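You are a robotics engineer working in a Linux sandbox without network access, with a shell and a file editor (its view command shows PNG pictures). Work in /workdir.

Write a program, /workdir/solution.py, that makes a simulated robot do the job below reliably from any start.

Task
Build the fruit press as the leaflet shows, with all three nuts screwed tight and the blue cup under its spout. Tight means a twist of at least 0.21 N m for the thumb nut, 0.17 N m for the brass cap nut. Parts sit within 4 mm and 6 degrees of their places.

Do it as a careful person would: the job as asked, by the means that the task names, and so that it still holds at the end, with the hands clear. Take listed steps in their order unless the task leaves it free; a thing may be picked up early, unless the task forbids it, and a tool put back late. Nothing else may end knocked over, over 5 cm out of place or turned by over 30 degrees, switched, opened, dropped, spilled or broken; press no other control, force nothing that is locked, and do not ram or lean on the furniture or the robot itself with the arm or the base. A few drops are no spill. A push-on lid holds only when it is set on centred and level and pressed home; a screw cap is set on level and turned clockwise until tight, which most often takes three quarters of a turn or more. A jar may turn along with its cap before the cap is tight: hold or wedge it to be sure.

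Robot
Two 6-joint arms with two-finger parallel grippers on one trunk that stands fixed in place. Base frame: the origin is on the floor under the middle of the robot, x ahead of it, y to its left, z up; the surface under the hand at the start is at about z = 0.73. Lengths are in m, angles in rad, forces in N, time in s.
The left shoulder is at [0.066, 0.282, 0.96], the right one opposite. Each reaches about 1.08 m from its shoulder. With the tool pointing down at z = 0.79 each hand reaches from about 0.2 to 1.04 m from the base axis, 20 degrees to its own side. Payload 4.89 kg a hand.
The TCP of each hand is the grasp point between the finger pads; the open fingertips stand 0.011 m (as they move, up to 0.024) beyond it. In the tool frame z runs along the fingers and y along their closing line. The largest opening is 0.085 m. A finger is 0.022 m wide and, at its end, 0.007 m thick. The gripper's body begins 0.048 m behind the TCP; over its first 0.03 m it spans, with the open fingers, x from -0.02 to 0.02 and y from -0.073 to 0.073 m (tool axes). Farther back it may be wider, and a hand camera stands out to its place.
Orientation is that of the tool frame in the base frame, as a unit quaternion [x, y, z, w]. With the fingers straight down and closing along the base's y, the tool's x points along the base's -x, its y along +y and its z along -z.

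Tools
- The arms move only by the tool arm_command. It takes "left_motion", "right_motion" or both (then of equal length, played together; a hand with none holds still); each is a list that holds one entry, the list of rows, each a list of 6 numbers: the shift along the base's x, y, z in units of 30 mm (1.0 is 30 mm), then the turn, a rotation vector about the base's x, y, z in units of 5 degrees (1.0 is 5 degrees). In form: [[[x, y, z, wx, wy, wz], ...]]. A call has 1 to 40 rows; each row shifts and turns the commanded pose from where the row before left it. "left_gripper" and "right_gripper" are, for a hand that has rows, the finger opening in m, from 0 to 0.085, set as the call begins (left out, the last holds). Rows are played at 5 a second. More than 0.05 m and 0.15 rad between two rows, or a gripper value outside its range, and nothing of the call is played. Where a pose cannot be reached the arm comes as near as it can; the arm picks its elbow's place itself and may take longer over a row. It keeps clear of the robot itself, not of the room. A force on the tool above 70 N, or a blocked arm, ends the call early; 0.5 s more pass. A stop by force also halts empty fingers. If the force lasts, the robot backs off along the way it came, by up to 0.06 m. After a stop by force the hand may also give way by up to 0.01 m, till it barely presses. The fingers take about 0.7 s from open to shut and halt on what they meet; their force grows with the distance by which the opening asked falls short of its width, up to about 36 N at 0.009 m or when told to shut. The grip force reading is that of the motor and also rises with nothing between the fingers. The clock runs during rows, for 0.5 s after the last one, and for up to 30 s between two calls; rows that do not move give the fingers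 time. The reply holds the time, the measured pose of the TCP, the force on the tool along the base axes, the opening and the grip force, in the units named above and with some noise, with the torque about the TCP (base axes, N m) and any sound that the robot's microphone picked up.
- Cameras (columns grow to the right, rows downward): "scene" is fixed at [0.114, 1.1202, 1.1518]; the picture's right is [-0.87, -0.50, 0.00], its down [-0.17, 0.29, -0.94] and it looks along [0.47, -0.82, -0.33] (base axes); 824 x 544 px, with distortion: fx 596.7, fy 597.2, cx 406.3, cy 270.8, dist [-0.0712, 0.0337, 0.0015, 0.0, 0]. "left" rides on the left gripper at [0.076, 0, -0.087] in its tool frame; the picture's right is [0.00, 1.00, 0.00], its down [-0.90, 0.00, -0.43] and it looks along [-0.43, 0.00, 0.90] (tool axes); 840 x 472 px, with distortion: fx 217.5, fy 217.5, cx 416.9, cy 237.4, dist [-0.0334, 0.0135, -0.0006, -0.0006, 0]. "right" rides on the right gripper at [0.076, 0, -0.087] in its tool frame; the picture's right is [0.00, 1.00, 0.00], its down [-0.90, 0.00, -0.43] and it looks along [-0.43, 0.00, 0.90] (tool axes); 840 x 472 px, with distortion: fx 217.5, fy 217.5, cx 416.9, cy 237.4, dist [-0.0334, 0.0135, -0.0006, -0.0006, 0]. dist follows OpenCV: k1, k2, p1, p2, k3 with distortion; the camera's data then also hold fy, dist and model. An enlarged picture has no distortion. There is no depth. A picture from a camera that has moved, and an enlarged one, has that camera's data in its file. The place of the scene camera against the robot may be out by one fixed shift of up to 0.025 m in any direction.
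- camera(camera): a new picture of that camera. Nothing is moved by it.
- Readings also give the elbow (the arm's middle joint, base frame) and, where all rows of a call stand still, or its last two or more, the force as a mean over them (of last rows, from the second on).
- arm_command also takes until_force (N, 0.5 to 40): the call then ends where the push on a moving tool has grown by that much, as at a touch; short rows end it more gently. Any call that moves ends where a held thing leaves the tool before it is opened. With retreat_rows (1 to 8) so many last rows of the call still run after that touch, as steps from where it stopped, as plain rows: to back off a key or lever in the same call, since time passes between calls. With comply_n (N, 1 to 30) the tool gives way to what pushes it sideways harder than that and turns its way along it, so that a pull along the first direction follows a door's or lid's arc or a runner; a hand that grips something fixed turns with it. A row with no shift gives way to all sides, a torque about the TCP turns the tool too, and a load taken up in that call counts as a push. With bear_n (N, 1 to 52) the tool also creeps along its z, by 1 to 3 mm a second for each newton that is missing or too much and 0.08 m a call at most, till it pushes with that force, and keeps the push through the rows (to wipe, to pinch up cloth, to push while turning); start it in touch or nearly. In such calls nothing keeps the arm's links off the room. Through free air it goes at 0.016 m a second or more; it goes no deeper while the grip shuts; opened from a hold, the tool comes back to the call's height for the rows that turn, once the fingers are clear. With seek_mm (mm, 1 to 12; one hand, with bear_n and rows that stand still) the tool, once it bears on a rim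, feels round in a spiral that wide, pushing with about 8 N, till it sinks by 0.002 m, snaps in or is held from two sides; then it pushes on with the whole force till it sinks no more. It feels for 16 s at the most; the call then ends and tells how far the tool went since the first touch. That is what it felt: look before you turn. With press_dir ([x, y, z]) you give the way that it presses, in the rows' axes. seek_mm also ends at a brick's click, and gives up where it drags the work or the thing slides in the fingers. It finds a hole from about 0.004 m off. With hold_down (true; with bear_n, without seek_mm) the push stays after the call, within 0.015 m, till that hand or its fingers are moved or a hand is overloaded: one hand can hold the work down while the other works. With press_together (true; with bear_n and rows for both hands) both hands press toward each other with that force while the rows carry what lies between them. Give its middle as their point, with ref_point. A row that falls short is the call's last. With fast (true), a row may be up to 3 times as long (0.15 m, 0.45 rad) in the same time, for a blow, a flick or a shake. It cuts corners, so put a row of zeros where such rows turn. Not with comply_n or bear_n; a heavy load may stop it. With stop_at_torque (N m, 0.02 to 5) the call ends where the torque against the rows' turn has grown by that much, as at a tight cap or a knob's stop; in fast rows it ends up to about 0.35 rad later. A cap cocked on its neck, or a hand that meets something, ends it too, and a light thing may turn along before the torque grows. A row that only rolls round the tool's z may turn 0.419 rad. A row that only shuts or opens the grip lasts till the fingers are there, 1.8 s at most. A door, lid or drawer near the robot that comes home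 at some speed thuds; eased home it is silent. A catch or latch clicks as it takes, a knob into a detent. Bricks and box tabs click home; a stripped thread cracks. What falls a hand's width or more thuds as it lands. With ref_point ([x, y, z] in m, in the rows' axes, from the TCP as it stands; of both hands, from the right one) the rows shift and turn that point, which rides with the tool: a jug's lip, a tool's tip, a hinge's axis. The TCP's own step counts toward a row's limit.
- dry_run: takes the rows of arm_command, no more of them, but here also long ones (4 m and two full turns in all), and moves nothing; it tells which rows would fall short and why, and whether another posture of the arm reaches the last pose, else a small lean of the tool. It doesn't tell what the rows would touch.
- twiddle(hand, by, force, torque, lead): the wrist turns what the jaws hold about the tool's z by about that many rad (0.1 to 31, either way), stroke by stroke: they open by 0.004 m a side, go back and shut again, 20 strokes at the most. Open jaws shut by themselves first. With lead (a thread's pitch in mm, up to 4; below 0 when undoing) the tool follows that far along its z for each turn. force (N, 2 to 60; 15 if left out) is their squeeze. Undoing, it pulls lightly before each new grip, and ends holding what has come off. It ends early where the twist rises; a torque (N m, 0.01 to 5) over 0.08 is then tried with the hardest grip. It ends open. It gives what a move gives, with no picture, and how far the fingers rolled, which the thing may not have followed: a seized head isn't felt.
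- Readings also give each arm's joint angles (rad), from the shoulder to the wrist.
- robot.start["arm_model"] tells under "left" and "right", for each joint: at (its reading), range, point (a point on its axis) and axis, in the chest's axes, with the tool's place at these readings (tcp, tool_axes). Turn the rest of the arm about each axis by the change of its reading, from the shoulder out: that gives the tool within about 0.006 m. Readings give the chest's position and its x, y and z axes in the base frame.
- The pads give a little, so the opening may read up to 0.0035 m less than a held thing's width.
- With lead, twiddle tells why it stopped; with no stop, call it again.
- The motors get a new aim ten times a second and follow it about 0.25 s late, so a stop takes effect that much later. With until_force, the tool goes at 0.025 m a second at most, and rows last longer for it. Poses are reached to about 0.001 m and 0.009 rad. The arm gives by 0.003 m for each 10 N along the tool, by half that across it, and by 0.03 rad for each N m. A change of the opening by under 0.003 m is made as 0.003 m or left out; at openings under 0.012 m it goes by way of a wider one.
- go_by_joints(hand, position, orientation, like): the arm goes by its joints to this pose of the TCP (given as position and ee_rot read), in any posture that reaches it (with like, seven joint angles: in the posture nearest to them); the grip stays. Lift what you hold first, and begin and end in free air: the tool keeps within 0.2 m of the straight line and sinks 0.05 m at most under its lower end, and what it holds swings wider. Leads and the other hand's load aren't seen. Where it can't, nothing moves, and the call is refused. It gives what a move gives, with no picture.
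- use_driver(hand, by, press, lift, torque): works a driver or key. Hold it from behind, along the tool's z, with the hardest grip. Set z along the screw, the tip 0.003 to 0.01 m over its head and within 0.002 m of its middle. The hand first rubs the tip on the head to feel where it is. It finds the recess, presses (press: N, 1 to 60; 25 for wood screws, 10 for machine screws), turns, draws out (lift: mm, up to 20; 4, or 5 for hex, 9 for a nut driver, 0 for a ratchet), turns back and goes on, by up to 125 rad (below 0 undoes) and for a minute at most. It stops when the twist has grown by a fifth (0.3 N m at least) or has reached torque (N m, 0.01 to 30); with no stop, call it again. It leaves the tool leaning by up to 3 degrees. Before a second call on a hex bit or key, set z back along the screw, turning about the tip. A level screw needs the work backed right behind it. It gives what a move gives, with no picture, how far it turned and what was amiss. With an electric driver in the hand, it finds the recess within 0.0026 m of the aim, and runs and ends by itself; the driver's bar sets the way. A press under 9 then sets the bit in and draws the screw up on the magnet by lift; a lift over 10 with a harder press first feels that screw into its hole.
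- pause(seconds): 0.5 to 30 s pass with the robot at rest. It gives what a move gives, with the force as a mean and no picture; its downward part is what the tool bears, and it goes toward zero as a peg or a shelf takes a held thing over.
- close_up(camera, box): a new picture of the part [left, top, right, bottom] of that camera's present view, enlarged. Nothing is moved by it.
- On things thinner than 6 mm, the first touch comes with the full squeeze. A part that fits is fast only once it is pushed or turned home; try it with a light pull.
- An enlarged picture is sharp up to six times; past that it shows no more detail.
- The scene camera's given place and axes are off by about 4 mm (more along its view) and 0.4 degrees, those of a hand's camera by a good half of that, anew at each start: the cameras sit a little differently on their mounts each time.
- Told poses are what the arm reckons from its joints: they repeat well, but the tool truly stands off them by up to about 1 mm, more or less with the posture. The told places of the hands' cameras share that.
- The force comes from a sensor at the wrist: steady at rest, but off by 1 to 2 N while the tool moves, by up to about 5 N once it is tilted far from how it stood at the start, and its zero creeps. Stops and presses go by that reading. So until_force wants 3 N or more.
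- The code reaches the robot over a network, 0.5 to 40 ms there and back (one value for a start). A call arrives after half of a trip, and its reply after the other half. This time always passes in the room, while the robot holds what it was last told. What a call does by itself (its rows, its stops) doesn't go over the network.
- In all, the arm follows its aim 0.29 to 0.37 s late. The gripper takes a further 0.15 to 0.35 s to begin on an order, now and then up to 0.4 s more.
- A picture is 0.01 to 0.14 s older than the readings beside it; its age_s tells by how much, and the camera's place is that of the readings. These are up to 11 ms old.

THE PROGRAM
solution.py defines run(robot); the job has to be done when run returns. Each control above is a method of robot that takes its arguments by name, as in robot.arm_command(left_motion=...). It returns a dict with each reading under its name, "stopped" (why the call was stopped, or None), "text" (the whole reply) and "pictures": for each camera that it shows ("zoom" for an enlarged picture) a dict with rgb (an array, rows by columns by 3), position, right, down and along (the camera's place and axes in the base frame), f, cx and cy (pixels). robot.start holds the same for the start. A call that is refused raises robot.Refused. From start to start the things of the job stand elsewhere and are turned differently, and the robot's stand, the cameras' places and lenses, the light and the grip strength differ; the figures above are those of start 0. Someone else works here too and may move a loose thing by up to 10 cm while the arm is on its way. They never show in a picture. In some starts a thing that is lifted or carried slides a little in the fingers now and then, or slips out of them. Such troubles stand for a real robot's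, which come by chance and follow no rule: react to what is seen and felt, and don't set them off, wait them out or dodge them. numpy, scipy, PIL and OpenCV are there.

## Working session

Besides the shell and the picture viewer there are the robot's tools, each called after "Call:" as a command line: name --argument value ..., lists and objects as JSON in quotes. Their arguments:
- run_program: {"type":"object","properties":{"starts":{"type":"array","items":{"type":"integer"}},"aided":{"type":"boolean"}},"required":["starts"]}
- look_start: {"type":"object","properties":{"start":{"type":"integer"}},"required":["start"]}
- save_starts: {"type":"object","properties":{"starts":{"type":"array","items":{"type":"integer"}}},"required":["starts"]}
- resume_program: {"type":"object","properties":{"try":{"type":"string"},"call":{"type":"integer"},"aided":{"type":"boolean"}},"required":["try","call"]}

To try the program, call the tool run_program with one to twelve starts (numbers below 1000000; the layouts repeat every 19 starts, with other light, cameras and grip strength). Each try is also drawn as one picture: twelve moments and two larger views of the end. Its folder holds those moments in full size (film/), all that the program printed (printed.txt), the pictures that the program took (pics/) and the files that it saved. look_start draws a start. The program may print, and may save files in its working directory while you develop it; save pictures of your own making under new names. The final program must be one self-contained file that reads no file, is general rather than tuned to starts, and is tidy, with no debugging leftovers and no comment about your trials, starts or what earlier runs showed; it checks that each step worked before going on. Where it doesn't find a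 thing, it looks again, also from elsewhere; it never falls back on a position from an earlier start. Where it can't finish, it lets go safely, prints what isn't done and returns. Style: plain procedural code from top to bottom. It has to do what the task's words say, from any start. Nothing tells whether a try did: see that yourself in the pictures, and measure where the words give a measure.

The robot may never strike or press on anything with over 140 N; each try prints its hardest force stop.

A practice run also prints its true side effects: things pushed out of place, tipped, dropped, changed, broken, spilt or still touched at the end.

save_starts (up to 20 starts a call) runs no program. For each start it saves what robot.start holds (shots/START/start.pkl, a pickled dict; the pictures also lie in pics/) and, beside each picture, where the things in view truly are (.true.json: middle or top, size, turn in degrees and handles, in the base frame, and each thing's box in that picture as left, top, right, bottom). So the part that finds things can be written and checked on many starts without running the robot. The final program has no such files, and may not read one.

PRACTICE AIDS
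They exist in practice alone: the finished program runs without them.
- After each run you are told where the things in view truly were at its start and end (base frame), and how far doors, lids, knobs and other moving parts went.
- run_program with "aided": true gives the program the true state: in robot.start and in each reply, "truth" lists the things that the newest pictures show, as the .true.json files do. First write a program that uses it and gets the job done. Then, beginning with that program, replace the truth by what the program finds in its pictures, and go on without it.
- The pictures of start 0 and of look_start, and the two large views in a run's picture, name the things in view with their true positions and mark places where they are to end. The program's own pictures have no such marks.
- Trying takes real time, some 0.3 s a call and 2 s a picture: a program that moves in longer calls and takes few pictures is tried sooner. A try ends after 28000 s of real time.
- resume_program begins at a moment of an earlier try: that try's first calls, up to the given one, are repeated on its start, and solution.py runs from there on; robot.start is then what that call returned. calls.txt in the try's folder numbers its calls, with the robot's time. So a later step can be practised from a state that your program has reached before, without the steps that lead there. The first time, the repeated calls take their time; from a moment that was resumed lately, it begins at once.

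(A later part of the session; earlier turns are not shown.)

```bash
cd /workdir; cat src/30_vision.py src/35_search.py
```

```text
# ---------------------------------------------------------------- fitting shapes to pictures

NUDGES = [twist(1e-5 * axis) for axis in np.eye(6)]


def camera_of(view):
    return view["told"] @ MOUNT[view["hand"]]


def pixels(view, camera, points):
    q = (points - camera[:3, 3]) @ camera[:3, :3]
    depth = np.maximum(q[..., 2], 1e-3)
    x, y = q[..., 0] / depth, q[..., 1] / depth
    if "dist" in view:
        k1, k2, p1, p2 = view["dist"][:4]
        r2 = np.minimum(x * x + y * y, 6.0)
        gain = 1 + k1 * r2 + k2 * r2 * r2
        x, y = x * gain + 2 * p1 * x * y + p2 * (r2 + 2 * x * x), y * gain + p1 * (r2 + 2 * y * y) + 2 * p2 * x * y
    return np.stack([view["cx"] + view["f"] * x, view["cy"] + view.get("fy", view["f"]) * y], -1)


def visible_edges(view, model, T, others):
    """Indices of the model's edge points that this view should show."""
    camera = camera_of(view)
    eye = apply(inv(T), camera[:3, 3])
    P, n1, n2 = model["points"], model["n1"], model["n2"]
    rays = (eye - P) / norm(eye - P, axis=1)[:, None]
    f1, f2 = (rays * n1).sum(1), (rays * n2).sum(1)
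    drawn = (f1 * f2 < 0) | ((f1 > 0) & (f2 > 0) & ((n1 * n2).sum(1) < 0.85))
    drawn &= np.abs((rays * model["tangents"]).sum(1)) < 0.95
    drawn &= apply(T, P)[:, 2] > STATE["table"] + TRAY_TOP + 0.003
    uv = pixels(view, camera, apply(T, P))
    rows, columns = view["rgb"].shape[:2]
    index = np.flatnonzero(drawn & (uv > 5).all(1) & (uv < (columns - 6, rows - 6)).all(1))
    lifted = P[index] + 1e-4 * (n1 + n2)[index]
    keep = ~hidden(lifted, eye, model["bodies"])
    for other, W in list(others) + view["fingers"]:
        keep[keep] = ~hidden(apply(inv(W) @ T, lifted[keep]), apply(inv(W), camera[:3, 3]), other["bodies"])
    return index[keep]


def edge_candidates(view, uv, normals, step):
    """The strongest colour edges along each normal: their offsets in pixels and their weights."""
    blur = round(max(0.8, 0.6 * step) * 2) / 2
    if blur not in view["blurred"]:
        view["blurred"][blur] = cv2.GaussianBlur(view["rgb"].astype(np.float32), (0, 0), blur)
    offsets = np.arange(-15, 16) * step
    profile = 0
    for side in (-2.0, 0.0, 2.0):
        line = uv[:, None] + offsets[None, :, None] * normals[:, None] + side * (normals[:, ::-1] * (1, -1))[:, None]
        profile = profile + cv2.remap(view["blurred"][blur], line.astype(np.float32), None, cv2.INTER_LINEAR,
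                                      borderMode=cv2.BORDER_REPLICATE) / 3
    change = profile[:, 2:] - profile[:, :-2]
    slope = norm(change - 0.5 * change.mean(2, keepdims=True), axis=2) / (profile[:, 1:-1].mean(2) + 60)
    before, here, after = slope[:, :-2], slope[:, 1:-1], slope[:, 2:]
    peaks = np.where((here > before) & (here >= after), here, 0)
    exact = offsets[2:-2] + step * 0.5 * (after - before) / np.maximum(2 * here - before - after, 1e-9)
    best = np.argsort(-peaks, axis=1)[:, :4]
    strength = np.take_along_axis(peaks, best, 1)
    weights = strength ** 3 / (strength ** 3 + 0.03 ** 3) * np.sqrt(strength / (strength[:, :1] + 1e-9))
    return np.where(strength > 0, np.take_along_axis(exact, best, 1), 0), weights


def measure_edges(view, points, tangents, reach):
    """Looks for edges within reach (m) across these world points."""
    camera = camera_of(view)
    uv = pixels(view, camera, points)
    along = pixels(view, camera, points + 1e-4 * tangents) - uv
    normals = along[:, ::-1] * (1, -1) / (norm(along, axis=1)[:, None] + 1e-12)
    scale = view["f"] / np.median((points - camera[:3, 3]) @ camera[:3, 2])
    step = max(0.6, reach * scale / 12)
    return (uv, normals, step, scale) + edge_candidates(view, uv, normals, step)


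def solve_edges(jacobian, offsets, weights, widths, prior, x):
    """The step that lays the most points on edges, each point choosing softly among its candidates."""
    dx = np.zeros(len(x))
    for shrink in (1.0, 1.0, 0.7, 0.7, 0.5, 0.5, 0.35, 0.35):
        width = np.maximum(widths * shrink, 0.9)[:, None]
        w = weights * np.exp(-0.5 * ((offsets - (jacobian @ dx)[:, None]) / width) ** 2)
        w = w / (w.sum(1, keepdims=True) + 0.25) / width ** 2
        H = (jacobian * w.sum(1)[:, None]).T @ jacobian + np.diag(prior ** -2.0)
        dx = np.linalg.solve(H, jacobian.T @ (w * offsets).sum(1) - x / prior ** 2)
    return dx


def fit_all(views, things, slack, reaches, others=(), mount=None, pivot=np.eye(4)):
    """Adjusts the poses of things, a list of (model, pose), and with mount that hand's camera too.

    slack gives how far a pose may move along and about the axes of pivot, a frame in the thing's own.
    Returns the poses and their scores."""
    count = 6 * len(things)
    prior = np.maximum(np.r_[np.tile(slack, len(things)), [0.002] * 3 + [0.004] * 3], 1e-7)
    x = np.zeros(count + 6)
    first_mount = MOUNT[mount] if mount else None
    poses = [T for _, T in things]
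    for reach in reaches:
        blocks = []
        for view in views:
            camera = camera_of(view)
            for k, (model, _) in enumerate(things):
                T = poses[k]
                rest = [(m, W) for j, ((m, _), W) in enumerate(zip(things, poses)) if j != k]
                index = visible_edges(view, model, T, list(others) + rest)
                if len(index) < 6:
                    continue
                P = model["points"][index]
                uv, normals, step, _, offsets, weights = measure_edges(
                    view, apply(T, P), model["tangents"][index] @ T[:3, :3].T, reach)
                J = np.zeros((len(P), len(x)))
                for i, nudge in enumerate(NUDGES):
                    if slack[i]:
                        moved = apply(T @ pivot @ nudge @ inv(pivot), P)
                        J[:, 6 * k + i] = ((pixels(view, camera, moved) - uv) * normals).sum(1) / 1e-5
                    if mount:
                        J[:, count + i] = ((pixels(view, camera @ nudge, apply(T, P)) - uv) * normals).sum(1) / 1e-5
                blocks.append((J, offsets, weights, np.full(len(P), 5 * step if step > 0.6 else 2.0)))
        if not blocks:
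            return poses, [0.0] * len(things)
        x += solve_edges(*map(np.concatenate, zip(*blocks)), prior, x)
        poses = [T @ pivot @ twist(x[6 * k:6 * k + 6]) @ inv(pivot) for k, (_, T) in enumerate(things)]
        if mount:
            MOUNT[mount] = first_mount @ twist(x[count:])
    placed = [(model, T) for (model, _), T in zip(things, poses)]
    return poses, [score(views, *placed[k], list(others) + placed[:k] + placed[k + 1:]) for k in range(len(placed))]


def fit(views, model, T, slack, reaches, others=(), pivot=np.eye(4)):
    slack = np.multiply(slack, [1, 1, 1, 1, 1, model["symmetry"] > 0])
    poses, scores = fit_all(views, [(model, T)], slack, reaches, others, pivot=pivot)
    return poses[0], scores[0]


def score(views, model, T, others=()):
    """The share of the model's visible edge points that lie on an edge in the pictures."""
    hits = [np.zeros(0)]
    for view in views:
        index = visible_edges(view, model, T, others)
        if len(index) >= 6:
            _, _, _, scale, offsets, weights = measure_edges(
                view, apply(T, model["points"][index]), model["tangents"][index] @ T[:3, :3].T, 0)
            hits.append((weights * np.exp(-0.5 * (offsets / max(1.0, 0.0003 * scale)) ** 2)).max(1))
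    hits = np.concatenate(hits)
    return hits.sum() / (len(hits) + 5)


# ---------------------------------------------------------------- searching pictures for parts

def coloured(rgb, colour):
    """How well each pixel has this colour, from 0 to 1."""
    r, g, b = np.moveaxis(np.log(rgb + 6.0), -1, 0)
    warm, yellow = r - g, g - b

    def above(value, limit, softness):
        return np.clip((value - limit) / softness + 0.5, 0, 1)

    grey = above(0.27, np.abs(warm), 0.1) * above(0.3, np.abs(yellow), 0.1)
    dark = grey * above(np.log(0.6 * np.percentile(rgb.max(-1), 90) + 6), np.maximum(r, b), 0.25)
    red = above(warm, 0.62, 0.15)
    return {"red": red, "dark": dark, "red or dark": np.maximum(red, dark), "grey": grey * (1 - 0.7 * dark),
            "blue": above(b - r, 0.45, 0.2), "brass": above(yellow - warm, 0.36, 0.16),
            "wood": above(r - b, 0.35, 0.15) * (1 - red)}[colour]


def top_view(view, middle, z, radius, cell):
    """The picture as it would lie on the level z; rows run along y and columns along x."""
    steps = np.arange(-int(radius / cell), int(radius / cell) + 1) * cell
    x, y = np.meshgrid(middle[0] + steps, middle[1] + steps)
    uv = pixels(view, camera_of(view), np.stack([x, y, x * 0 + z], -1)).astype(np.float32)
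    rgb = cv2.remap(cv2.GaussianBlur(view["rgb"].astype(np.float32), (0, 0), 0.7), uv, None, cv2.INTER_LINEAR,
                    borderMode=cv2.BORDER_REPLICATE)
    return rgb * BALANCE[view["hand"]], x, y, (uv > 0).all(-1) & (uv < view["rgb"].shape[1::-1]).all(-1)


def edge_field(rgb):
    """Edge directions as doubled angles, with a strength that saturates."""
    smooth = cv2.GaussianBlur(rgb, (0, 0), 0.8)
    gx, gy = (cv2.Sobel(smooth, -1, dx, 1 - dx) / (8 * smooth.mean(2, keepdims=True) + 480) for dx in (1, 0))
    c, s = (gx * gx - gy * gy).sum(2), 2 * (gx * gy).sum(2)
    strength = np.hypot(c, s) + 0.025 ** 2
    return c / strength, s / strength


def outline_template(model, rest, level, yaw, cell):
    """The outline and the filled section of a part at this level, as correlation kernels."""
    T = frame(yaw=yaw) @ rest
    P, t = apply(T, model["points"]), model["tangents"] @ T[:3, :3].T
    upward = (model["n1"] + model["n2"]) @ T[2, :3] > -0.01
    keep = (np.abs(P[:, 2] - level) < 0.0045) & (np.abs(t[:, 2]) < 0.3) & upward
    half = int(np.abs(P[keep, :2]).max() / cell) + 3
    column, row = (np.round(P[keep, :2] / cell).astype(int) + half).T
    angle = 2 * np.arctan2(t[keep, 0], -t[keep, 1])
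    kernels = np.zeros((3, 2 * half + 1, 2 * half + 1), np.float32)
    np.add.at(kernels[0], (row, column), np.cos(angle) / keep.sum())
    np.add.at(kernels[1], (row, column), np.sin(angle) / keep.sum())
    for corners in model["solids"]:
        Q = apply(T, corners)
        if abs(Q[:, 2].max() - level) < 0.0045:
            cv2.fillConvexPoly(kernels[2], cv2.convexHull(np.round(Q[:, :2] / cell).astype(np.int32) + half), 1)
    kernels[2] /= kernels[2].sum()
    return kernels


def search(view, model, middle, radius, foot, count, rest=np.eye(4), level=None, symmetry=None):
    """The likeliest poses of a part that rests on the height foot, within radius of middle."""
    level = model["level"] if level is None else level
    symmetry = model["symmetry"] if symmetry is None else symmetry
    size = norm(apply(rest, model["corners"])[:, :2], axis=1).max()
    cell = 0.001 if size < 0.03 else 0.0015 if size < 0.07 else 0.002
    rgb, x, y, seen = top_view(view, middle, foot + level, radius + size, cell)
    fields = [f * seen for f in edge_field(rgb) + (coloured(rgb, model["colour"]).astype(np.float32),)]
    turns = int(2 * np.pi / symmetry * size / cell / 2.5) + 1 if symmetry else 1
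    best, best_yaw = np.full(x.shape, -1.0), np.zeros(x.shape)
    for yaw in np.arange(turns) * 2 * np.pi / max(symmetry, 1) / turns:
        c, s, fill = (cv2.filter2D(f, -1, k, borderType=cv2.BORDER_CONSTANT)
                      for f, k in zip(fields, outline_template(model, rest, level, yaw, cell)))
        value = (c + s + 0.2) * np.clip(fill / 0.7, 0, 1)
        best_yaw[value > best] = yaw
        best = np.maximum(best, value)
    best[np.hypot(x - middle[0], y - middle[1]) > radius] = -1
    found = []
    while len(found) < count and best.max() > 0.3:
        peak = np.unravel_index(best.argmax(), best.shape)
        found.append((frame((x[peak], y[peak], foot), best_yaw[peak]) @ rest, best[peak]))
        best[np.hypot(x - x[peak], y - y[peak]) < max(0.012, size / 4)] = -1
    return found


def likeliest(views, model, T, moves, others, cell=0.001):
    """The pose T @ move whose edges lie best on those in the pictures, blurred to this cell size."""
    poses = T @ np.array(moves)
    turn = poses[:, :3, :3].transpose(0, 2, 1)
    value = np.zeros(len(poses))
    for view in views:
        camera = camera_of(view)
        index = visible_edges(view, model, T, others)
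        index = index[::len(index) // 300 + 1]
        if len(index) >= 6:
            points = model["points"][index] @ turn + poses[:, None, :3, 3]
            uv = pixels(view, camera, points)
            along = pixels(view, camera, points + 1e-4 * model["tangents"][index] @ turn) - uv
            angle = 2 * np.arctan2(along[..., 0], -along[..., 1])
            zoom = min(1, norm(points[0].mean(0) - camera[:3, 3]) / view["f"] / cell)
            small = cv2.resize(view["rgb"].astype(np.float32), None, fx=zoom, fy=zoom, interpolation=cv2.INTER_AREA)
            c, s = (cv2.remap(field, ((uv + 0.5) * zoom - 0.5).astype(np.float32), None, cv2.INTER_LINEAR)
                    for field in edge_field(small))
            value += (c * np.cos(angle) + s * np.sin(angle)).sum(1)
    return poses[value.argmax()] if value.any() else T


def nearby(model):
    """Level moves of up to 12 mm and 16 degrees."""
    steps = np.arange(-12, 13, 2)
    angles = {0: [0], 1: range(-16, 17, 2)}.get(model["symmetry"], range(-6, 7, 2))
    return [at(x, y, 0, a) for x in steps for y in steps for a in angles]
```

```bash
cd /workdir; cat src/40_room.py src/45_motion.py src/50_find.py
```

```text
# ---------------------------------------------------------------- room for the arms

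DOWN = np.diag([-1.0, 1.0, -1.0, 1.0])
MAP_CELL, MAP_CORNER, MAP_SIZE = 0.002, np.array([0.0, -0.8]), (600, 900)
UPPER_ARM, FOREARM, LINK_RADIUS = 0.425, 0.392, 0.055
BALL = LINK_RADIUS / 1000 * lathe([(1000 * np.sin(a), -1000 * np.cos(a)) for a in (0.15, 0.4, 0.7, 1.0, 1.5)], sides=13)


def cells(points):
    """Rows and columns of these points on the maps."""
    column, row = np.clip(np.round((points[:, :2] - MAP_CORNER) / MAP_CELL), 0, np.subtract(MAP_SIZE, 1)).T
    return row.astype(np.int32), column.astype(np.int32)


def disc(radius):
    return cv2.getStructuringElement(cv2.MORPH_ELLIPSE, (2 * round(radius / MAP_CELL) + 1,) * 2)


def height_map(margin, *without):
    """The top of everything that is known to stand on the table, widened by margin."""
    heights = np.full(MAP_SIZE[::-1], STATE["table"], np.float32)
    solids = [apply(T, solid) for model, T in scenery(*without) for solid in model["solids"]]
    for corners in sorted(solids, key=lambda c: c[:, 2].max()):
        cv2.fillConvexPoly(heights, cv2.convexHull(np.c_[cells(corners)[::-1]]), float(corners[:, 2].max()))
    return cv2.dilate(heights, disc(margin))


@lru_cache(None)
def hand_points(width_mm):
    """Points all over the surface of the gripper and its camera, in the tool frame."""
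    points = []
    for model in (hand_shape(width_mm), CAMERA_BODY):
        for corners, (planes, _, _) in zip(model["solids"], model["bodies"]):
            axes = [np.linspace(a, b, int((b - a) / 0.005) + 2) for a, b in zip(corners.min(0), corners.max(0))]
            grid = np.stack(np.meshgrid(*axes), -1).reshape(-1, 3)
            depth = -(grid @ planes[:, :3].T + planes[:, 3]).max(1)
            points += [corners, grid[(depth > -1e-6) & (depth < 0.003)]]
    return np.vstack(points)


def heading(hand, point):
    """The direction of the arm's plane while its wrist is over this point."""
    d = point[:2] - BASE[hand][:2]
    return np.arctan2(d[1], d[0]) + SIDE[hand] * np.arcsin(min(1, 0.134 / norm(d)))


def posture(hand, T):
    """The tool's lean (a rotation vector) and roll, both against the arm's heading."""
    M = frame(yaw=-heading(hand, T[:3, 3] - 0.242 * T[:3, 2])) @ T @ DOWN
    return turn_between(frame(yaw=yaw_of(M)), M), yaw_of(M)


def arm_points(hand, T):
    """Points on the underside of wrist and forearm, or None if the pose is out of reach."""
    centre = T[:3, 3] - 0.242 * T[:3, 2]
    ahead, left, up = frame(yaw=heading(hand, centre))[:3, :3].T
    axis = np.cross(T[:3, 2], left)
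    inner = centre - 0.1 * axis / norm(axis)
    outer = inner + 0.127 * SIDE[hand] * left
    r, h = (outer - BASE[hand]) @ ahead, (outer - BASE[hand]) @ up
    span = np.hypot(r, h)
    lean, roll = posture(hand, T)
    if not 0.2 < span < UPPER_ARM + FOREARM - 0.008 or abs(roll) > 2.9 - norm(lean) / 2:
        return None
    rise = np.arctan2(h, r) + np.arccos((UPPER_ARM ** 2 + span ** 2 - FOREARM ** 2) / (2 * UPPER_ARM * span))
    elbow = BASE[hand] + UPPER_ARM * (np.cos(rise) * ahead + np.sin(rise) * up)
    line = np.vstack([np.linspace(centre, inner, 8), np.linspace(inner, outer, 10), np.linspace(outer, elbow, 28)])
    return (line[:, None] + BALL).reshape(-1, 3)


def headroom(hand, T, width, heights, load=None):
    """The least height of arm, hand and load (name, pose in the tool) over the map; -inf if out of reach."""
    arm = arm_points(hand, T)
    if arm is None:
        return -np.inf
    points = [arm, apply(T, hand_points(round(width * 1000)))]
    if load:
        points.append(apply(T @ load[1], np.vstack([model_of(load[0])[key] for key in ("points", "corners")])))
    points = np.vstack(points)
    return (points[:, 2] - heights[cells(points)]).min()


def poses_between(hand, start, goal):
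    """Poses along the straight line, with the roll kept inside the wrist's range."""
    (lean0, roll0), (lean1, roll1) = posture(hand, start), posture(hand, goal)
    wrist0, wrist1 = (T[:3, 3] - 0.242 * T[:3, 2] for T in (start, goal))
    turn = abs(roll1 - roll0 + heading(hand, wrist1) - heading(hand, wrist0)) + norm(lean1 - lean0)
    count = int(max(apart(start, goal) / 0.035, turn / 0.125)) + 1
    return [frame(start[:3, 3] + s * (goal - start)[:3, 3], heading(hand, wrist0 + s * (wrist1 - wrist0)))
            @ twist(np.r_[0, 0, 0, lean0 + s * (lean1 - lean0)]) @ frame(yaw=roll0 + s * (roll1 - roll0)) @ DOWN
            for s in np.linspace(0, 1, count + 1)]


def route(hand, start, goal, width, load=None):
    """Poses that rise from start, pass over everything and end straight above goal; None if there are none."""
    line = poses_between(hand, start, goal)
    for margin, above in ((0.024, 0.025), (0.018, 0.015)):
        heights = height_map(margin)
        lifts = np.zeros(len(line))
        for _ in range(2):
            lifts += [np.clip(above - headroom(hand, shifted(T, dz=dz), width, heights, load), 0, 1)
                      for T, dz in zip(line, lifts)]
        z = lifts + [T[2, 3] for T in line]
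        z = np.minimum(np.maximum.accumulate(z), np.maximum.accumulate(z[::-1])[::-1])
        z = np.maximum(z, np.maximum(np.r_[z[1:], 0], np.r_[0, z[:-1]]))
        poses = [shifted(T, dz=height - T[2, 3]) for T, height in zip(line, z)]
        if all(arm_points(hand, T) is not None for T in poses):
            return poses
    return None


# ---------------------------------------------------------------- moving and looking

STILL = [0.0] * 6


def call(control, **arguments):
    reply = getattr(STATE["robot"], control)(**arguments)
    READINGS.update(reply)
    return reply


def tool(hand):
    T = frame(READINGS[hand + "_position"])
    T[:3, :3] = Rotation.from_quat(READINGS[hand + "_ee_rot"]).as_matrix()
    return T


def opening(hand):
    return float(np.clip(READINGS[hand + "_width"], 0, OPEN))


def squeezed(name):
    """The opening that is asked for to hold this part; the thin cup gets less than the full squeeze."""
    return 0.052 if name == "cup" else 0.0


def pointing_down(hand, position, roll=0.0):
    return frame(position, heading(hand, np.array(position)) + roll) @ DOWN


def rows_between(start, goal, pace):
    shift, turn = (goal - start)[:3, 3], turn_between(start, goal)
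    count = int(max(norm(shift) / pace, norm(turn) / 0.145)) + 1
    return [[float(v) for v in np.r_[shift / 0.03, turn / np.radians(5)] / count]] * count


def play(hand, rows, width=None, **options):
    """Plays the rows, keeps track of the commanded pose, and returns the reason if they were stopped."""
    if width is not None:
        options[hand + "_gripper"] = float(width)
    for k in range(0, len(rows), 40):
        stopped = call("arm_command", **{hand + "_motion": [rows[k:k + 40]]}, **options)["stopped"]
        steps = np.array(rows[k:k + 40]) * np.repeat([0.03, np.radians(5)], 3)
        if stopped:
            way = steps[:, :3].sum(0)
            steps *= (tool(hand) - AIM[hand])[:3, 3] @ way / max(way @ way, 1e-9)
        for step in steps:
            AIM[hand] = frame(AIM[hand][:3, 3]) @ twist(step) @ frame(-AIM[hand][:3, 3]) @ AIM[hand]
        free = norm(READINGS[hand + "_wrist_force"]) < 6
        if norm((tool(hand) - AIM[hand])[:3, 3]) > 0.002 or norm(turn_between(tool(hand), AIM[hand])) > 0.02:
            AIM[hand] = tool(hand) if stopped or free else AIM[hand]
        elif free and not stopped and steps.any():
            AIM[hand][:3, 3] += (tool(hand) - AIM[hand])[:3, 3] / 2
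        if hand in HELD and ("left the tool" in (stopped or "") or opening(hand) < squeezed(HELD[hand][0]) + 0.0008):
            name, hold = HELD.pop(hand)
            LOST[name] = (tool(hand) @ hold)[:2, 3]
            raise Setback(f"the {kind_of(name)} is not in the fingers any more")
        if stopped:
            return stopped
    return None


def glide(hand, goal, pace=0.02, width=None, **options):
    """Goes straight to the goal, by at most pace a row."""
    return play(hand, rows_between(AIM[hand], goal, pace) + [STILL] * (1 + ("until_force" in options)), width, **options)


def rise(hand, height, pace=0.02):
    return glide(hand, shifted(AIM[hand], dz=height), pace)


def set_fingers(hand, width):
    play(hand, [STILL] * 2, width)


def travel(hand, goal, width=None):
    """Goes over everything to the goal, where the fingers have this opening."""
    if width is not None and width < opening(hand) - 0.002:
        set_fingers(hand, width)
    start = AIM[hand]
    poses = route(hand, start, goal, opening(hand), HELD.get(hand))
    if poses is None:
        raise Setback(f"the {hand} arm has no way there")
    rows = rows_between(start, poses[0], 0.035) + [STILL] * int(poses[0][2, 3] > start[2, 3] + 0.02)
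    for a, b in zip(poses, poses[1:]):
        rows += rows_between(a, b, 0.048)
    rows += [STILL] * int(poses[-1][2, 3] > goal[2, 3] + 0.02) + rows_between(poses[-1], goal, 0.035) + [STILL] * 2
    stopped = play(hand, rows)
    if not stopped and norm((tool(hand) - goal)[:3, 3]) > 0.002:
        stopped = glide(hand, goal)
    if stopped or norm((tool(hand) - goal)[:3, 3]) > 0.006:
        raise Setback(f"the {hand} arm was held up on its way")
    if width is not None and width > opening(hand) + 0.002:
        set_fingers(hand, width)


def park(hand):
    home = pointing_down(hand, BASE[hand] + (0.34, 0.24 * SIDE[hand], 0.18))
    if apart(tool(hand), home) > 0.02:
        travel(hand, home)


def take_turn(hand):
    """Gets the other arm out of this one's way."""
    park(HANDS[hand == "left"])


def as_view(hand, picture):
    told = frame(picture["position"])
    told[:3, :3] = Rotation.from_matrix(np.c_[picture["right"], picture["down"], picture["along"]]).as_matrix()
    fingers = [(hand_shape(round(opening(hand) * 1000)), tool(hand))]
    return dict(picture, told=told, hand=hand, blurred={}, fingers=fingers)


def look(hand, points):
    """A picture by the hand's camera, enlarged round these points."""
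    size = np.array(LENS[hand]["rgb"].shape[1::-1], float)
    uv = pixels(LENS[hand], tool(hand) @ CAMERA[hand] @ MOUNT[hand], points)
    low, high = np.clip(uv.min(0) - 10, 0, size), np.clip(uv.max(0) + 10, 0, size)
    half = size * np.clip(((high - low) / size).max(), 1 / 6, 1) / 2
    middle = np.clip((low + high) / 2, half, size - half)
    box = [int(round(v)) for v in np.r_[middle - half, middle + half]]
    return as_view(hand, call("close_up", camera=hand, box=box)["pictures"]["zoom"])


def look_at(hand, name, T):
    return look(hand, apply(T, model_of(name)["corners"]))


def around(point, radius, height=0.0):
    return point + rod(radius, 0, height, sides=12)


def look_over(hand, spot, radius, height=0.33, roll=None):
    """A picture of the table within radius of the spot, from as nearly above it as the arm gets."""
    take_turn(hand)
    heights = height_map(0.015)
    toward_base = (BASE[hand][:2] - spot) / norm(BASE[hand][:2] - spot)
    for back in np.arange(0, 0.25, 0.04):
        for lift in (0, 0.05, 0.1, 0.15):
            eye = np.r_[spot + back * toward_base, STATE["table"] + height + lift]
            T = frame(eye, 0 if roll is None else heading(hand, eye) + roll) @ frame((0.045, 0, 0)) @ DOWN
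            if headroom(hand, T, OPEN, heights, HELD.get(hand)) > 0.015:
                travel(hand, T, None if hand in HELD else OPEN)
                return look(hand, around(np.r_[spot, STATE["table"]], radius, 0.06))
    raise Setback("a place is out of the arm's sight")


def feel_down(hand, depth, force=4.0):
    """Lowers the hand gently by up to depth and tells whether it touched."""
    return bool(glide(hand, shifted(AIM[hand], dz=-depth), 0.002, until_force=force))


def begin(robot):
    for record in (STATE, READINGS, WORLD, HELD, HOME, LOST, BUILT):
        record.clear()
    STATE.update(robot=robot, table=0.73)
    READINGS.update(robot.start)
    for hand in HANDS:
        AIM[hand] = tool(hand)
        BASE[hand] = np.add(robot.start["chest position"], robot.start["arm_model"][hand]["point"][0])
        LENS[hand] = as_view(hand, robot.start["pictures"][hand])
        CAMERA[hand] = inv(tool(hand)) @ LENS[hand]["told"]
        MOUNT[hand] = np.eye(4)
        colours = LENS[hand]["rgb"].reshape(-1, 3)
        white = np.median(colours[colours[:, 2] >= np.percentile(colours[:, 2], 92)], 0)
        BALANCE[hand] = (white.mean() / white).astype(np.float32)


# ---------------------------------------------------------------- finding the parts

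ROUGH = (0.006, 0.006, 0, 0, 0, 0.1)
UPRIGHT = (0.004, 0.004, 0.003, 0, 0, 0.08)
FREE = (0.004, 0.004, 0.003, 0.05, 0.05, 0.08)
FAR, NEAR = (0.008, 0.005, 0.003, 0.0015, 0.0008, 0.0005), (0.003, 0.0015, 0.0008, 0.0005)
SURE, LIKELY = 0.45, 0.2
STATIONS = [(x, y) for x in (0, 0.18, -0.14) for y in (0.3, 0, -0.3, 0.5, -0.5)]


def hand_near(spot):
    return min(HANDS, key=lambda hand: norm(spot - BASE[hand][:2]))


def vacant(name, T):
    """Whether a part at this pose would stand clear of all the known ones."""
    corners = apply(T, model_of(name)["corners"])
    points = (corners + corners.mean(0)) / 2
    heights = height_map(0, name, "stand", "leaflet")
    return (heights[cells(points)] > points[:, 2] + 0.003).mean() < 0.3


def sighting(view, name, spot, radius):
    """How convincing the best match for the part in this view is, and its pose."""
    model, others = model_of(name), scenery(name)
    best = (0.0, None)
    foot = STATE["table"] + (0 if name == "stand" else TRAY_TOP)
    for T, value in search(view, model, spot, radius, foot, 3 if model["symmetry"] == 1 else 6):
        if value * 0.85 > best[0] and vacant(name, T):
            T = likeliest([view], model, T, nearby(model), others)
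            T, quality = fit([view], model, T, ROUGH, (0.005, 0.003, 0.0015, 0.001), others)
            shown = len(visible_edges(view, model, T, others)) / (len(visible_edges(view, model, T, ())) + 1e-6)
            if value * quality * shown > best[0] and vacant(name, T):
                best = (value * quality * shown, T)
    return best


def find(name, spots, seen=()):
    """Looks for a part in the views already taken, then from above one spot after the other."""
    WORLD.pop(name, None)
    best = (0.0, None)
    for k, (view, spot) in enumerate(list(seen) + [(None, spot) for spot in spots]):
        if best[0] > SURE or (best[0] > LIKELY and k >= max(len(seen), 2)):
            break
        try:
            view = view or look_over(hand_near(spot), spot, 0.19, roll=0.6 * (-1) ** k)
        except Setback:
            continue
        best = max(best, sighting(view, name, spot, 0.24), key=lambda match: match[0])
    if best[0] < LIKELY:
        raise Setback(f"the {kind_of(name)} is nowhere to be seen")
    WORLD[name] = best[1]


def stations():
    return [WORLD["stand"][:2, 3] + offset for offset in STATIONS]


def calibrate(hand, name, spots):
    """Views a level thing from above the spots with the wrist rolled, and fits the camera's mount to it."""
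    take_turn(hand)
    model = model_of(name)
    for _ in range(3):
        groups = []
        for spot, roll in spots:
            point = apply(WORLD[name], np.divide(spot, 1000))
            travel(hand, pointing_down(hand, point + (0, 0, 0.06), roll), 0.06)
            groups.append([look(hand, around(point - (0, 0, 0.05), 0.014, 0.05)), look_at(hand, name, WORLD[name])])
        MOUNT[hand] = np.eye(4)
        start = frame(np.r_[WORLD[name][:2, 3], STATE["table"] + TRAY_TOP * (name != "stand")], yaw_of(WORLD[name]))
        views = sum(groups, [])
        (T,), _ = fit_all(views, [(model, start)], (0.01, 0.01, 0, 0, 0, 0.05), FAR, mount=hand)
        if min(score(group, model, T) for group in groups) > 0.4:
            WORLD[name] = T
            return views
        MOUNT[hand] = np.eye(4)
        find(name, [WORLD[name][:2, 3]])
    raise Setback(f"the {hand} camera could not be calibrated")


def find_stand():
    """Finds the stand, feels its height, calibrates the left camera on it and tells which side has the gap."""
    middle = np.array([0.55, 0.15])
    value, T = max((sighting(LENS[hand], "stand", middle, 0.4) for hand in HANDS), key=lambda match: match[0])
    if value > SURE:
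        WORLD["stand"] = T
    else:
        find("stand", [middle + offset for offset in STATIONS])
    take_turn("left")
    across = wrap(yaw_of(WORLD["stand"]) + np.pi / 2, np.pi)
    travel("left", frame(apply(WORLD["stand"], (0, 0, PLATE_TOP / 1000 + 0.045)), across) @ DOWN, 0)
    if not feel_down("left", 0.05):
        raise Setback("the stand's plate was not felt")
    STATE["table"] = tool("left")[2, 3] - fingertip(0) - PLATE_TOP / 1000
    STATE["squeeze"] = 1.22 * READINGS["left_gripper_force"]
    rise("left", 0.02)
    views = calibrate("left", "stand", [((x, 0, STUD_TOP), roll) for x, roll in (
        (POST_X, -2.3), (POST_X, -0.7), (POST_X, 0.9), (-POST_X, 2.3), (-POST_X, 0))])
    WORLD["stand"] = max((WORLD["stand"] @ frame(yaw=a) for a in (0, np.pi)), key=lambda T: score(views, RING_BACK, T))


def survey():
    """Finds every part, and calibrates the right camera on the staves."""
    find_stand()
    left, middle, right = stations()[:3]
    seen = [(look_over("left", spot, 0.19), spot) for spot in (middle, left)][::-1]
    seen.append((look_over("right", right, 0.19), right))
    for name in ("cup", "floor", "hoop", "pan", "plunger"):
        find(name, stations(), seen)
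    behind = max(apply(WORLD[name], model_of(name)["corners"])[:, 0].max() for name in WORLD if name != "stand")
    WORLD["leaflet"] = frame((behind + 0.04, left[1], STATE["table"]))
    for name in ("rack", "crossbar"):
        find(name, stations(), seen[::-1])
    calibrate("right", "rack", [((0, 35, 88), -2.2), ((0, 35, 88), 0), ((0, -35, 88), 2.2), ((56, -35, 88), 0.8)])
    rack = WORLD.pop("rack")
    for k, (x, y) in enumerate(RACK):
        WORLD[f"stave {k}"] = WORLD[f"holder {k}"] = rack @ frame((x / 1000, y / 1000, 0))
    for name in ("crossbar", "handwheel", "cap nut", "thumb nut 0", "thumb nut 1"):
        find(name, stations(), seen[::-1])
    HOME.update((name, T) for name, T in WORLD.items() if name != "leaflet")
```

```bash
cd /workdir; cat src/55_handle.py src/57_recover.py src/60_run.py
```

```text
# ---------------------------------------------------------------- taking parts and setting them down

# kind: the grip's offset along the part's y, the fingertips' height, the opening, the width (mm), the turn (degrees)
GRIPS = {
    "stand": (82, 71.5, 26, 8.3, 0),
    "cup": (0, 36, 76, 57, 0),
    "pan": (75.4, 5.5, 16, 5.7, 0),
    "floor": (-57.6, 15.2, 11, 5.7, 0),
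    "stave": (0, 66, 22, 9, 0),
    "hoop": (52.7, 10, 26, 17.3, 0),
    "plunger": (0, 68, 48, 32, 0),
    "crossbar": (0, 74, 26, 10.6, 45),
    "thumb nut": (0, 6, 44, 29.8, 0),
    "handwheel": (0, 3.5, 46, 34.7, 45),
    "cap nut": (0, 4, 39, 24.8, 0),
}
LET_GO_ABOVE = {"pan": 0.005}  # the outer finger meets the stand's ring before the pan is down
STOPS_ABOVE = {"pan": 0.005, "hoop": 0.002, "thumb nut": 0.007, "cap nut": 0.005, "handwheel": 0.001}  # how high a part first bears


def widths_of(name):
    """The opening for reaching round the part, and its width in the grip."""
    return np.divide(GRIPS[kind_of(name)][2:4], 1000)


def grips_of(name):
    """The tool's poses for the grip, in the part's frame.

    The pan is taken between two of its lugs. A finger gets only 6 mm into a slot of the floor; leaning outward puts
    the other one lower on the wall, by as much as lets the squeeze balance the floor's weight."""
    y, tip, _, width, turn = GRIPS[kind_of(name)]
    lean = np.clip((165 / STATE["squeeze"] - 3) / 17, 0.07, 0.24) if name == "floor" else 0
    return [at(degrees=bearing) @ at(0, y, tip - 14.5 * lean) @ twist((0, 0, 0, lean, 0, 0))
            @ at(0, 0, 1000 * fingertip(width / 1000), turn + flip) @ DOWN
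            for bearing in ((-36, 36) if name == "pan" else (0,)) for flip in (0, 180)]


def turns(count):
    return [frame(yaw=2 * np.pi * k / count) for k in range(count)]


def equal_turns(name):
    return turns(1 if name == "stand" else model_of(name)["symmetry"] or 24)


def hover_height(name):
    """How far above its grip the hand waits while it looks."""
    return model_of(name)["corners"][:, 2].max() - GRIPS[kind_of(name)][1] / 1000 + 0.022


def on_press(T):
    return bool(T[2, 3] > STATE["table"] + 0.05)


def ranked(hand, name, poses, grip, lift):
    """(cost, index) of the part's poses at which this grip has room, the easiest first."""
    maps = [height_map(margin, name, *BUILT * on_press(poses[0])) for margin in (0.002, 0.005, 0.012)]
    options = []
    for k, T in enumerate(poses):
        T = shifted(T @ grip, dz=LET_GO_ABOVE.get(name, 0) * on_press(T))
        tight = [headroom(hand, T, widths_of(name)[0], heights) < 0 for heights in maps]
        if not tight[0] and arm_points(hand, shifted(T, dz=lift)) is not None:
            options.append((abs(posture(hand, T)[1]) + 3 * tight[1] + 1.5 * tight[2], k))
    return sorted(options)


def plan(hand, name, start, goals, entry):
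    """The easiest way for this hand from start to one of the goals: (pose, grip, the goal's index) or None."""
    sources = [start @ turn for turn in equal_turns(name)]
    ways = []
    for grip in grips_of(name):
        picks = ranked(hand, name, sources, grip, hover_height(name))
        places = ranked(hand, name, goals, grip, entry + 0.025) if picks else []
        ways += [(a + b, sources[i], grip, j) for a, i in picks[:2] for b, j in places[:2]]
    for _, source, grip, j in sorted(ways, key=lambda way: way[0]):
        if route(hand, shifted(source @ grip, dz=0.03), shifted(goals[j] @ grip, dz=entry + 0.025),
                 widths_of(name)[1], (name, inv(grip))):
            return source, grip, j
    return None


def viewpoints(hand, name, hover):
    """A pose beside the hover, if there is room for one, and the hover itself."""
    heights = height_map(0.015)
    sides = [shifted(hover @ frame((0, y, 0)), dz=dz) for dz in (0.05, 0.1, 0.15) for y in (0.07, -0.07)]
    return [T for T in sides if headroom(hand, T, widths_of(name)[0], heights) > 0.015][:1] + [hover]


def measure(hand, name, T, stops):
    """Views the part, thought to be at T, from these stops, and records its pose; it is lost if it is not there."""
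    model, others = model_of(name), scenery(name)
    views = []
    for stop in stops:
        if norm(stop - AIM[hand]) > 0.01:
            travel(hand, stop, widths_of(name)[0])
        views.append(look_at(hand, name, T))
    found, quality = max(fit(views, model, T, FREE, NEAR, others),
                         fit(views, model, likeliest(views, model, T, nearby(model), others), FREE, FAR, others),
                         key=lambda match: match[1])
    note("  measured", name, _mm(T, found), quality, "z", (found[2, 3] - STATE["table"]) * 1000)
    if tilt_of(found) * model["corners"][:, 0].max() < 0.001:
        found, quality = fit(views, model, frame(found[:3, 3], yaw_of(found)), UPRIGHT, NEAR[1:], others)
        note("  levelled", _mm(T, found), quality)
    keep("m" + name, views, [(model, found)], others)
    if min(quality, score(views[-1:], model, found, others)) < 0.28:
        LOST[name] = WORLD.pop(name)[:2, 3]
        raise Setback(f"the {kind_of(name)} is not where it should be")
    WORLD[name] = found
    return found


def grasp(hand, name, goal):
    """Goes down round the part from above, to the tool pose goal, and takes hold of it."""
    glide(hand, shifted(goal, dz=hover_height(name) - 0.017))
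    glide(hand, shifted(goal, dz=-0.0012 * (name == "floor")), 0.004, until_force=4)
    note("  at grip", _mm(goal, tool(hand)))
    if tool(hand)[2, 3] > goal[2, 3] + 0.003:
        glide(hand, shifted(goal, dz=hover_height(name)))
        raise Setback(f"the fingers did not get round the {kind_of(name)}")
    set_fingers(hand, squeezed(name))
    if abs(opening(hand) - widths_of(name)[1] + 0.001) > 0.0035:
        set_fingers(hand, widths_of(name)[0])
        glide(hand, shifted(goal, dz=hover_height(name)), 0.01)
        raise Setback(f"the fingers did not close well on the {kind_of(name)}")
    HELD[hand] = (name, frame((inv(tool(hand)) @ goal)[:3, 3] * (1, 0, 1)) @ inv(goal) @ WORLD.pop(name))


def grip_pose(name, T, grip):
    return shifted(T @ grip, dz=LET_GO_ABOVE.get(name, 0) * on_press(T))


def pick(hand, name, source, grip):
    """Looks at the part once more and takes hold of it."""
    take_turn(hand)
    T = measure(hand, name, source, viewpoints(hand, name, shifted(source @ grip, dz=hover_height(name))))
    if not on_press(T):
        HOME[name] = T
    grasp(hand, name, grip_pose(name, T, grip))


def measure_hold(hand):
    """Finds anew how the part sits in the fingers, where it may have slid or sagged."""
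    name, hold = HELD[hand]
    model, before, others = model_of(name), tool(hand) @ hold, scenery()
    views = [look(hand, np.vstack([apply(shifted(before, dz=dz), model["corners"]) for dz in (0, -0.008)]))]
    pinch = inv(hold) @ frame((0, 0, 0.015))
    sag = 0.06 * (GRIPS[kind_of(name)][0] != 0)
    slack = (0.001, 0.001, 0.003, sag, 0.05, 0.04 * (kind_of(name) != "stave"))
    slides = [pinch @ twist((0, 0, dz, rx, ry, 0)) @ inv(pinch) for dz in np.arange(-2, 13) * 0.001
              for rx in np.unique(np.arange(-7, 8) * sag / 2) for ry in np.arange(-4, 5) * 0.035]
    T, quality = fit(views, model, before, slack, NEAR, others, pinch)
    slid, better = fit(views, model, likeliest(views, model, before, slides, others, 0.0007), slack, NEAR, others, pinch)
    note("  hold", _mm(before, T), quality, _mm(before, slid), better)
    HELD[hand] = (name, inv(tool(hand)) @ (slid if better > quality + 0.05 else T))
    keep("hold" + name, views, [(model, tool(hand) @ HELD[hand][1])], others)


def carry(hand, T):
    """Brings the held part to this pose and sees how it sits in the fingers there."""
    travel(hand, T @ inv(HELD[hand][1]))
    measure_hold(hand)


def lower(hand, T, entry):
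    """Lowers the held part to the pose T till it bears; tells how far above T it has stopped."""
    name, hold = HELD[hand]
    goal = T @ inv(hold)
    for height in (entry + 0.012, entry + 0.004):
        if tool(hand)[2, 3] > goal[2, 3] + height:
            glide(hand, shifted(goal, dz=height))
    glide(hand, shifted(goal, dz=-0.006), 0.003, until_force=4 if name == "cup" else 10)
    note("  down", _mm(goal, tool(hand)))
    return tool(hand)[2, 3] - goal[2, 3]


def let_go(hand):
    name, hold = HELD.pop(hand)
    WORLD[name] = tool(hand) @ hold
    set_fingers(hand, widths_of(name)[0])
    rise(hand, hover_height(name), 0.01)


def sight_support(hand, support, place):
    """Finds anew where the support is, while the held part hangs over its place on it."""
    name, hold = HELD[hand]
    corners = model_of(name)["corners"]
    foot = apply(WORLD[support] @ place, corners[corners[:, 2] < 0.025])
    views = [look_at(hand, support, WORLD[support]),
             look(hand, np.vstack([foot + offset for offset in rod(0.02, -0.01, 0.01, sides=4)]))]
    others = scenery(support) + [(model_of(name), tool(hand) @ hold)]
    T, quality = fit(views, model_of(support), WORLD[support], (0.002, 0.002, 0, 0, 0, 0.01), NEAR, others)
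    note("  support", support, _mm(WORLD[support], T), quality)
    keep("set" + name, views, [(model_of(support), T), others[-1]], others[:-1])
    WORLD[support] = T


def set_on(hand, support, place, entry):
    """Lowers the held part to its place, which is given in the support's frame."""
    name = HELD[hand][0]
    for x, y in ((0, 0), (0, 0), (1, 0), (-1, 0), (0, 1), (0, -1)):
        carry(hand, shifted(WORLD[support] @ place, dz=entry + 0.025))
        if name != "cup":
            sight_support(hand, support, place)
        if lower(hand, WORLD[support] @ place @ at(x, y), entry) < STOPS_ABOVE.get(kind_of(name), 0) + 0.0025:
            return
    raise Setback(f"the {kind_of(name)} does not go down to its place")


def misfit(name, T, goal):
    """How far the part is off, as a share of what the task allows; a raised edge counts as well."""
    corners = model_of(name)["corners"]
    middle = (0, 0, corners[:, 2].max() / 2)
    raised = (apply(T, corners) - apply(frame(goal[:3, 3], yaw_of(T)), corners))[:, 2].max()
    angle = norm(turn_between(T, goal)) if model_of(name)["symmetry"] else tilt_of(T)
    return max(norm(apply(T, middle) - apply(goal, middle)) / 0.004, angle / np.radians(6), raised / 0.005)


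def nudge(hand, name, goal):
    """Takes a part that is nearly in place again, by its highest side, and sets it right."""
    T = WORLD[name]
    ways = [(cost - 1000 * (T @ turn @ grip)[2, 3], turn, grip) for grip in grips_of(name)
            for cost, k in ranked(hand, name, [T @ turn for turn in equal_turns(name)], grip, 0.03)
            for turn in [equal_turns(name)[k]]]
    if not ways or kind_of(name) in THREADS:
        raise Setback(f"the {kind_of(name)} cannot be taken again")
    _, turn, grip = min(ways, key=lambda way: way[0])
    target = grip_pose(name, T @ turn, grip)
    WORLD[name] = T @ turn
    travel(hand, shifted(target, dz=hover_height(name)), widths_of(name)[0])
    grasp(hand, name, target)
    goal = frame(goal[:3, 3], yaw_of(goal if model_of(name)["symmetry"] else T)) @ turn
    rise(hand, 0.003)
    glide(hand, shifted(goal @ inv(HELD[hand][1]), dz=0.003), 0.003)
    lower(hand, goal, 0.01)
    let_go(hand)
    WORLD[name] = WORLD[name] @ inv(turn)


def settle(hand, name, goal):
    """Looks how the part has come to rest, and corrects it until it sits well within what is allowed."""
    for allowed in (0.55, 0.6, 0.7, 0.8, 0.9):
        error = misfit(name, measure(hand, name, goal, viewpoints(hand, name, AIM[hand])[::-1]), goal)
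        note("  misfit", name, error)
        if error < allowed:
            WORLD[name] = frame(np.r_[WORLD[name][:2, 3], goal[2, 3]], yaw_of(WORLD[name]))
            return
        if error > 3 or allowed == 0.9:
            break
        nudge(hand, name, goal)
    raise Setback(f"the {kind_of(name)} has not come to rest in its place")


def screw(hand, goal, pitch, torque):
    """Turns the held nut down until it is tight on its seat."""
    name, hold = HELD.pop(hand)
    for _ in range(6):
        reply = call("twiddle", hand=hand, by=31, force=25, torque=torque, lead=pitch)
        note("  twiddled", _mm(goal, tool(hand) @ hold), reply[hand + "_wrist_torque"], repr(reply["stopped"]))
        AIM[hand] = tool(hand)
        if reply["stopped"]:
            break
    HELD[hand] = (name, hold)


# ---------------------------------------------------------------- making room and mending mishaps

def radius_of(name):
    return norm(model_of(name)["corners"][:, :2], axis=1).max()


def free_spot(name, near, suits):
    """A pose on bare table or tray, close to near, that has room for the part and for which suits is true."""
    outline = ConvexHull([T[:2, 3] for T in HOME.values()]).equations
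    grid = np.stack(np.meshgrid(np.arange(0.3, 1.0, 0.025), np.arange(-0.6, 0.95, 0.025)), -1).reshape(-1, 2)
    heights = height_map(radius_of(name) + 0.03, name)[cells(grid)]
    spots = grid[(heights < STATE["table"] + 0.001) & ((grid @ outline[:, :2].T + outline[:, 2]).max(1) < 0)]
    middle = view = None
    for spot in sorted(spots, key=lambda spot: norm(spot - near)):
        if not suits(frame(np.r_[spot, STATE["table"]])):
            continue
        if view is None or norm(spot - middle) > 0.09:
            middle, view = spot, look_over(hand_near(spot), spot, 0.19)
        radius = radius_of(name) + 0.015
        rgb, x, y, _ = top_view(view, spot, STATE["table"], radius, 0.002)
        wood = coloured(rgb, "wood")[np.hypot(x - spot[0], y - spot[1]) < radius].mean()
        note("  spot", spot, wood)
        if not 0.02 < wood < 0.98:
            return frame(np.r_[spot, STATE["table"] + TRAY_TOP * (wood < 0.5)])
    raise Setback(f"there is no free spot for the {kind_of(name)}")


def set_down(hand, T):
    """Stands the held part on the table or a tray, in the pose T."""
    carry(hand, shifted(T, dz=0.045))
    lower(hand, T, 0.02)
    let_go(hand)


def hand_over(name, goals, entry):
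    """Has one hand set the part down where the other can take it on to one of the goals."""
    for giver, taker in (HANDS, HANDS[::-1]):
        if any(ranked(taker, name, goals, grip, entry + 0.025) for grip in grips_of(name)):
            if plan(giver, name, WORLD[name], [WORLD[name]], 0.02):
                break
    else:
        raise Setback(f"neither hand can bring the {kind_of(name)} to its place")

    def suits(T):
        return (all(arm_points(hand, pointing_down(hand, T[:3, 3] + (0, 0, 0.18))) is not None for hand in HANDS)
                and plan(taker, name, T, goals, entry) and plan(giver, name, WORLD[name], [T], 0.02))

    spot = free_spot(name, WORLD[name][:2, 3], suits)
    source, grip, _ = plan(giver, name, WORLD[name], [spot], 0.02)
    pick(giver, name, source, grip)
    rise(giver, 0.03, 0.008)
    set_down(giver, spot)


def clear_cup_place():
    """Drags the stand back by its ring if a tray reaches into the place where the cup has to stand."""
    for _ in range(3):
        place = WORLD["stand"] @ at(y=-CUP_OUT)
        view = look_over("left", place[:2, 3], 0.07, 0.27)
        rgb, x, y, _ = top_view(view, place[:2, 3], STATE["table"] + TRAY_TOP, 0.05, 0.001)
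        tray = cv2.medianBlur(coloured(rgb, "grey").astype(np.float32), 5) > 0.6
        across, back, _ = apply(inv(place), np.c_[x[tray], y[tray], x[tray]]).T
        inside = (np.hypot(across, back) < 0.0275) & (back < 0)
        keep("room", [view], [(model_of("cup"), place)])
        if not inside.any():
            return
        depth = (back[inside] + np.sqrt(0.0275 ** 2 - across[inside] ** 2)).max()
        note("  tray reaches in by", depth * 1000)
        way = plan("left", "stand", WORLD["stand"], [WORLD["stand"]], 0.1)
        if not way:
            break
        pick("left", "stand", *way[:2])
        glide("left", shifted(AIM["left"], *place[:2, 1] * (depth + 0.004)), 0.003)
        let_go("left")
        measure("left", "stand", WORLD["stand"], viewpoints("left", "stand", AIM["left"])[::-1])
        WORLD["stand"] = frame(np.r_[WORLD["stand"][:2, 3], STATE["table"]], yaw_of(WORLD["stand"]))
    raise Setback("the cup's place could not be cleared")


def put_back(hand):
    """Sets the held part down where it last stood."""
    name = HELD[hand][0]
    homes = [HOME[name] @ turn for turn in equal_turns(name)]
    options = ranked(hand, name, homes, inv(HELD[hand][1]), 0.05)
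    if not options:
        raise Setback(f"the {kind_of(name)} cannot be put back")
    set_down(hand, homes[options[0][1]])


def tidy_up():
    """Empties the hands and finds what has gone missing."""
    for hand in list(HELD):
        put_back(hand)
    for name, spot in list(LOST.items()):
        find(name, [spot] + stations())
        note("  found again", name, WORLD[name][:3, 3] * 1000)
        del LOST[name]


# ---------------------------------------------------------------- the leaflet's steps

def leaflet_steps():
    """(kind, what it sits on, its place there, its equal turns, the height in mm over which it is guided)"""
    slots = (90, 54, 126, 18, 162, 198, 342, 234, 306, 270)
    return [("cup", "stand", at(y=-CUP_OUT, degrees=90), 2, 0),
            ("pan", "stand", at(z=PLATE_TOP), 1, 10.5),
            ("floor", "pan", at(z=PAN_FLOOR), 1, 9),
            *[("stave", "floor", at(degrees=a - 90) @ at(y=SLOT_RADIUS, z=SLOT_FLOOR), 2, 17) for a in slots],
            ("hoop", "floor", at(z=HOOP_SEAT), 10, 17),
            ("plunger", "floor", at(z=21), 24, 74),
            ("crossbar", "stand", at(z=POST_TOP), 2, 32),
            *[("thumb nut", "crossbar", at(x=x, z=20.3), 24, 12) for x in (-POST_X, POST_X)],
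            ("handwheel", "crossbar", at(z=72.5), 4, 28),
            ("cap nut", "crossbar", at(z=89), 24, 11)]


THREADS = {"thumb nut": (1.25, 0.30), "cap nut": (1.0, 0.25)}  # pitch (mm) and tightening torque (N m)


def choose(names, goals, entry):
    """The hand and the part for a step, and the plan for them; or None."""
    for hand in HANDS:
        for name in names:
            way = plan(hand, name, WORLD[name], goals, entry)
            if way:
                return hand, name, *way
    return None


def install(kind, support, place, count, entry):
    """Brings one part of this kind to its place."""
    if kind == "cup" and "pan" not in BUILT:
        clear_cup_place()
    entry /= 1000
    places = [place @ turn for turn in turns(count)]
    goals = [WORLD[support] @ place for place in places]
    names = sorted((name for name in WORLD if kind_of(name) == kind and name not in BUILT),
                   key=lambda name: (not on_press(WORLD[name]), norm(WORLD[name][:3, 3] - BASE["left"])))
    choice = choose(names, goals, entry)
    if not choice:
        hand_over(names[0], goals, entry)
        choice = choose(names, goals, entry)
    if not choice:
        raise Setback(f"the {kind} is still out of reach")
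    hand, name, source, grip, k = choice
    note("==", name, hand, "call", _N[0], "rolls", posture(hand, source @ grip)[1], posture(hand, goals[k] @ grip)[1])
    pick(hand, name, source, grip)
    rise(hand, 0.03, 0.008)
    set_on(hand, support, places[k], entry)
    if kind in THREADS:
        screw(hand, WORLD[support] @ places[k], *THREADS[kind])
    let_go(hand)
    settle(hand, name, WORLD[support] @ places[k])
    WORLD[name] = WORLD[name] @ inv(turns(count)[k])
    BUILT.append(name)


def work_at(step):
    """Tries a step until it is done."""
    for _ in range(6):
        try:
            tidy_up()
            install(*step)
            return
        except (Setback, STATE["robot"].Refused) as setback:
            print(f"Setback: {setback}.")
            note("SETBACK", setback, "call", _N[0])
    raise Setback(f"the {step[0]} could not be put in place")


def run(robot):
    begin(robot)
    survey()
    for step in leaflet_steps():
        work_at(step)
    for hand in HANDS:
        park(hand)
```

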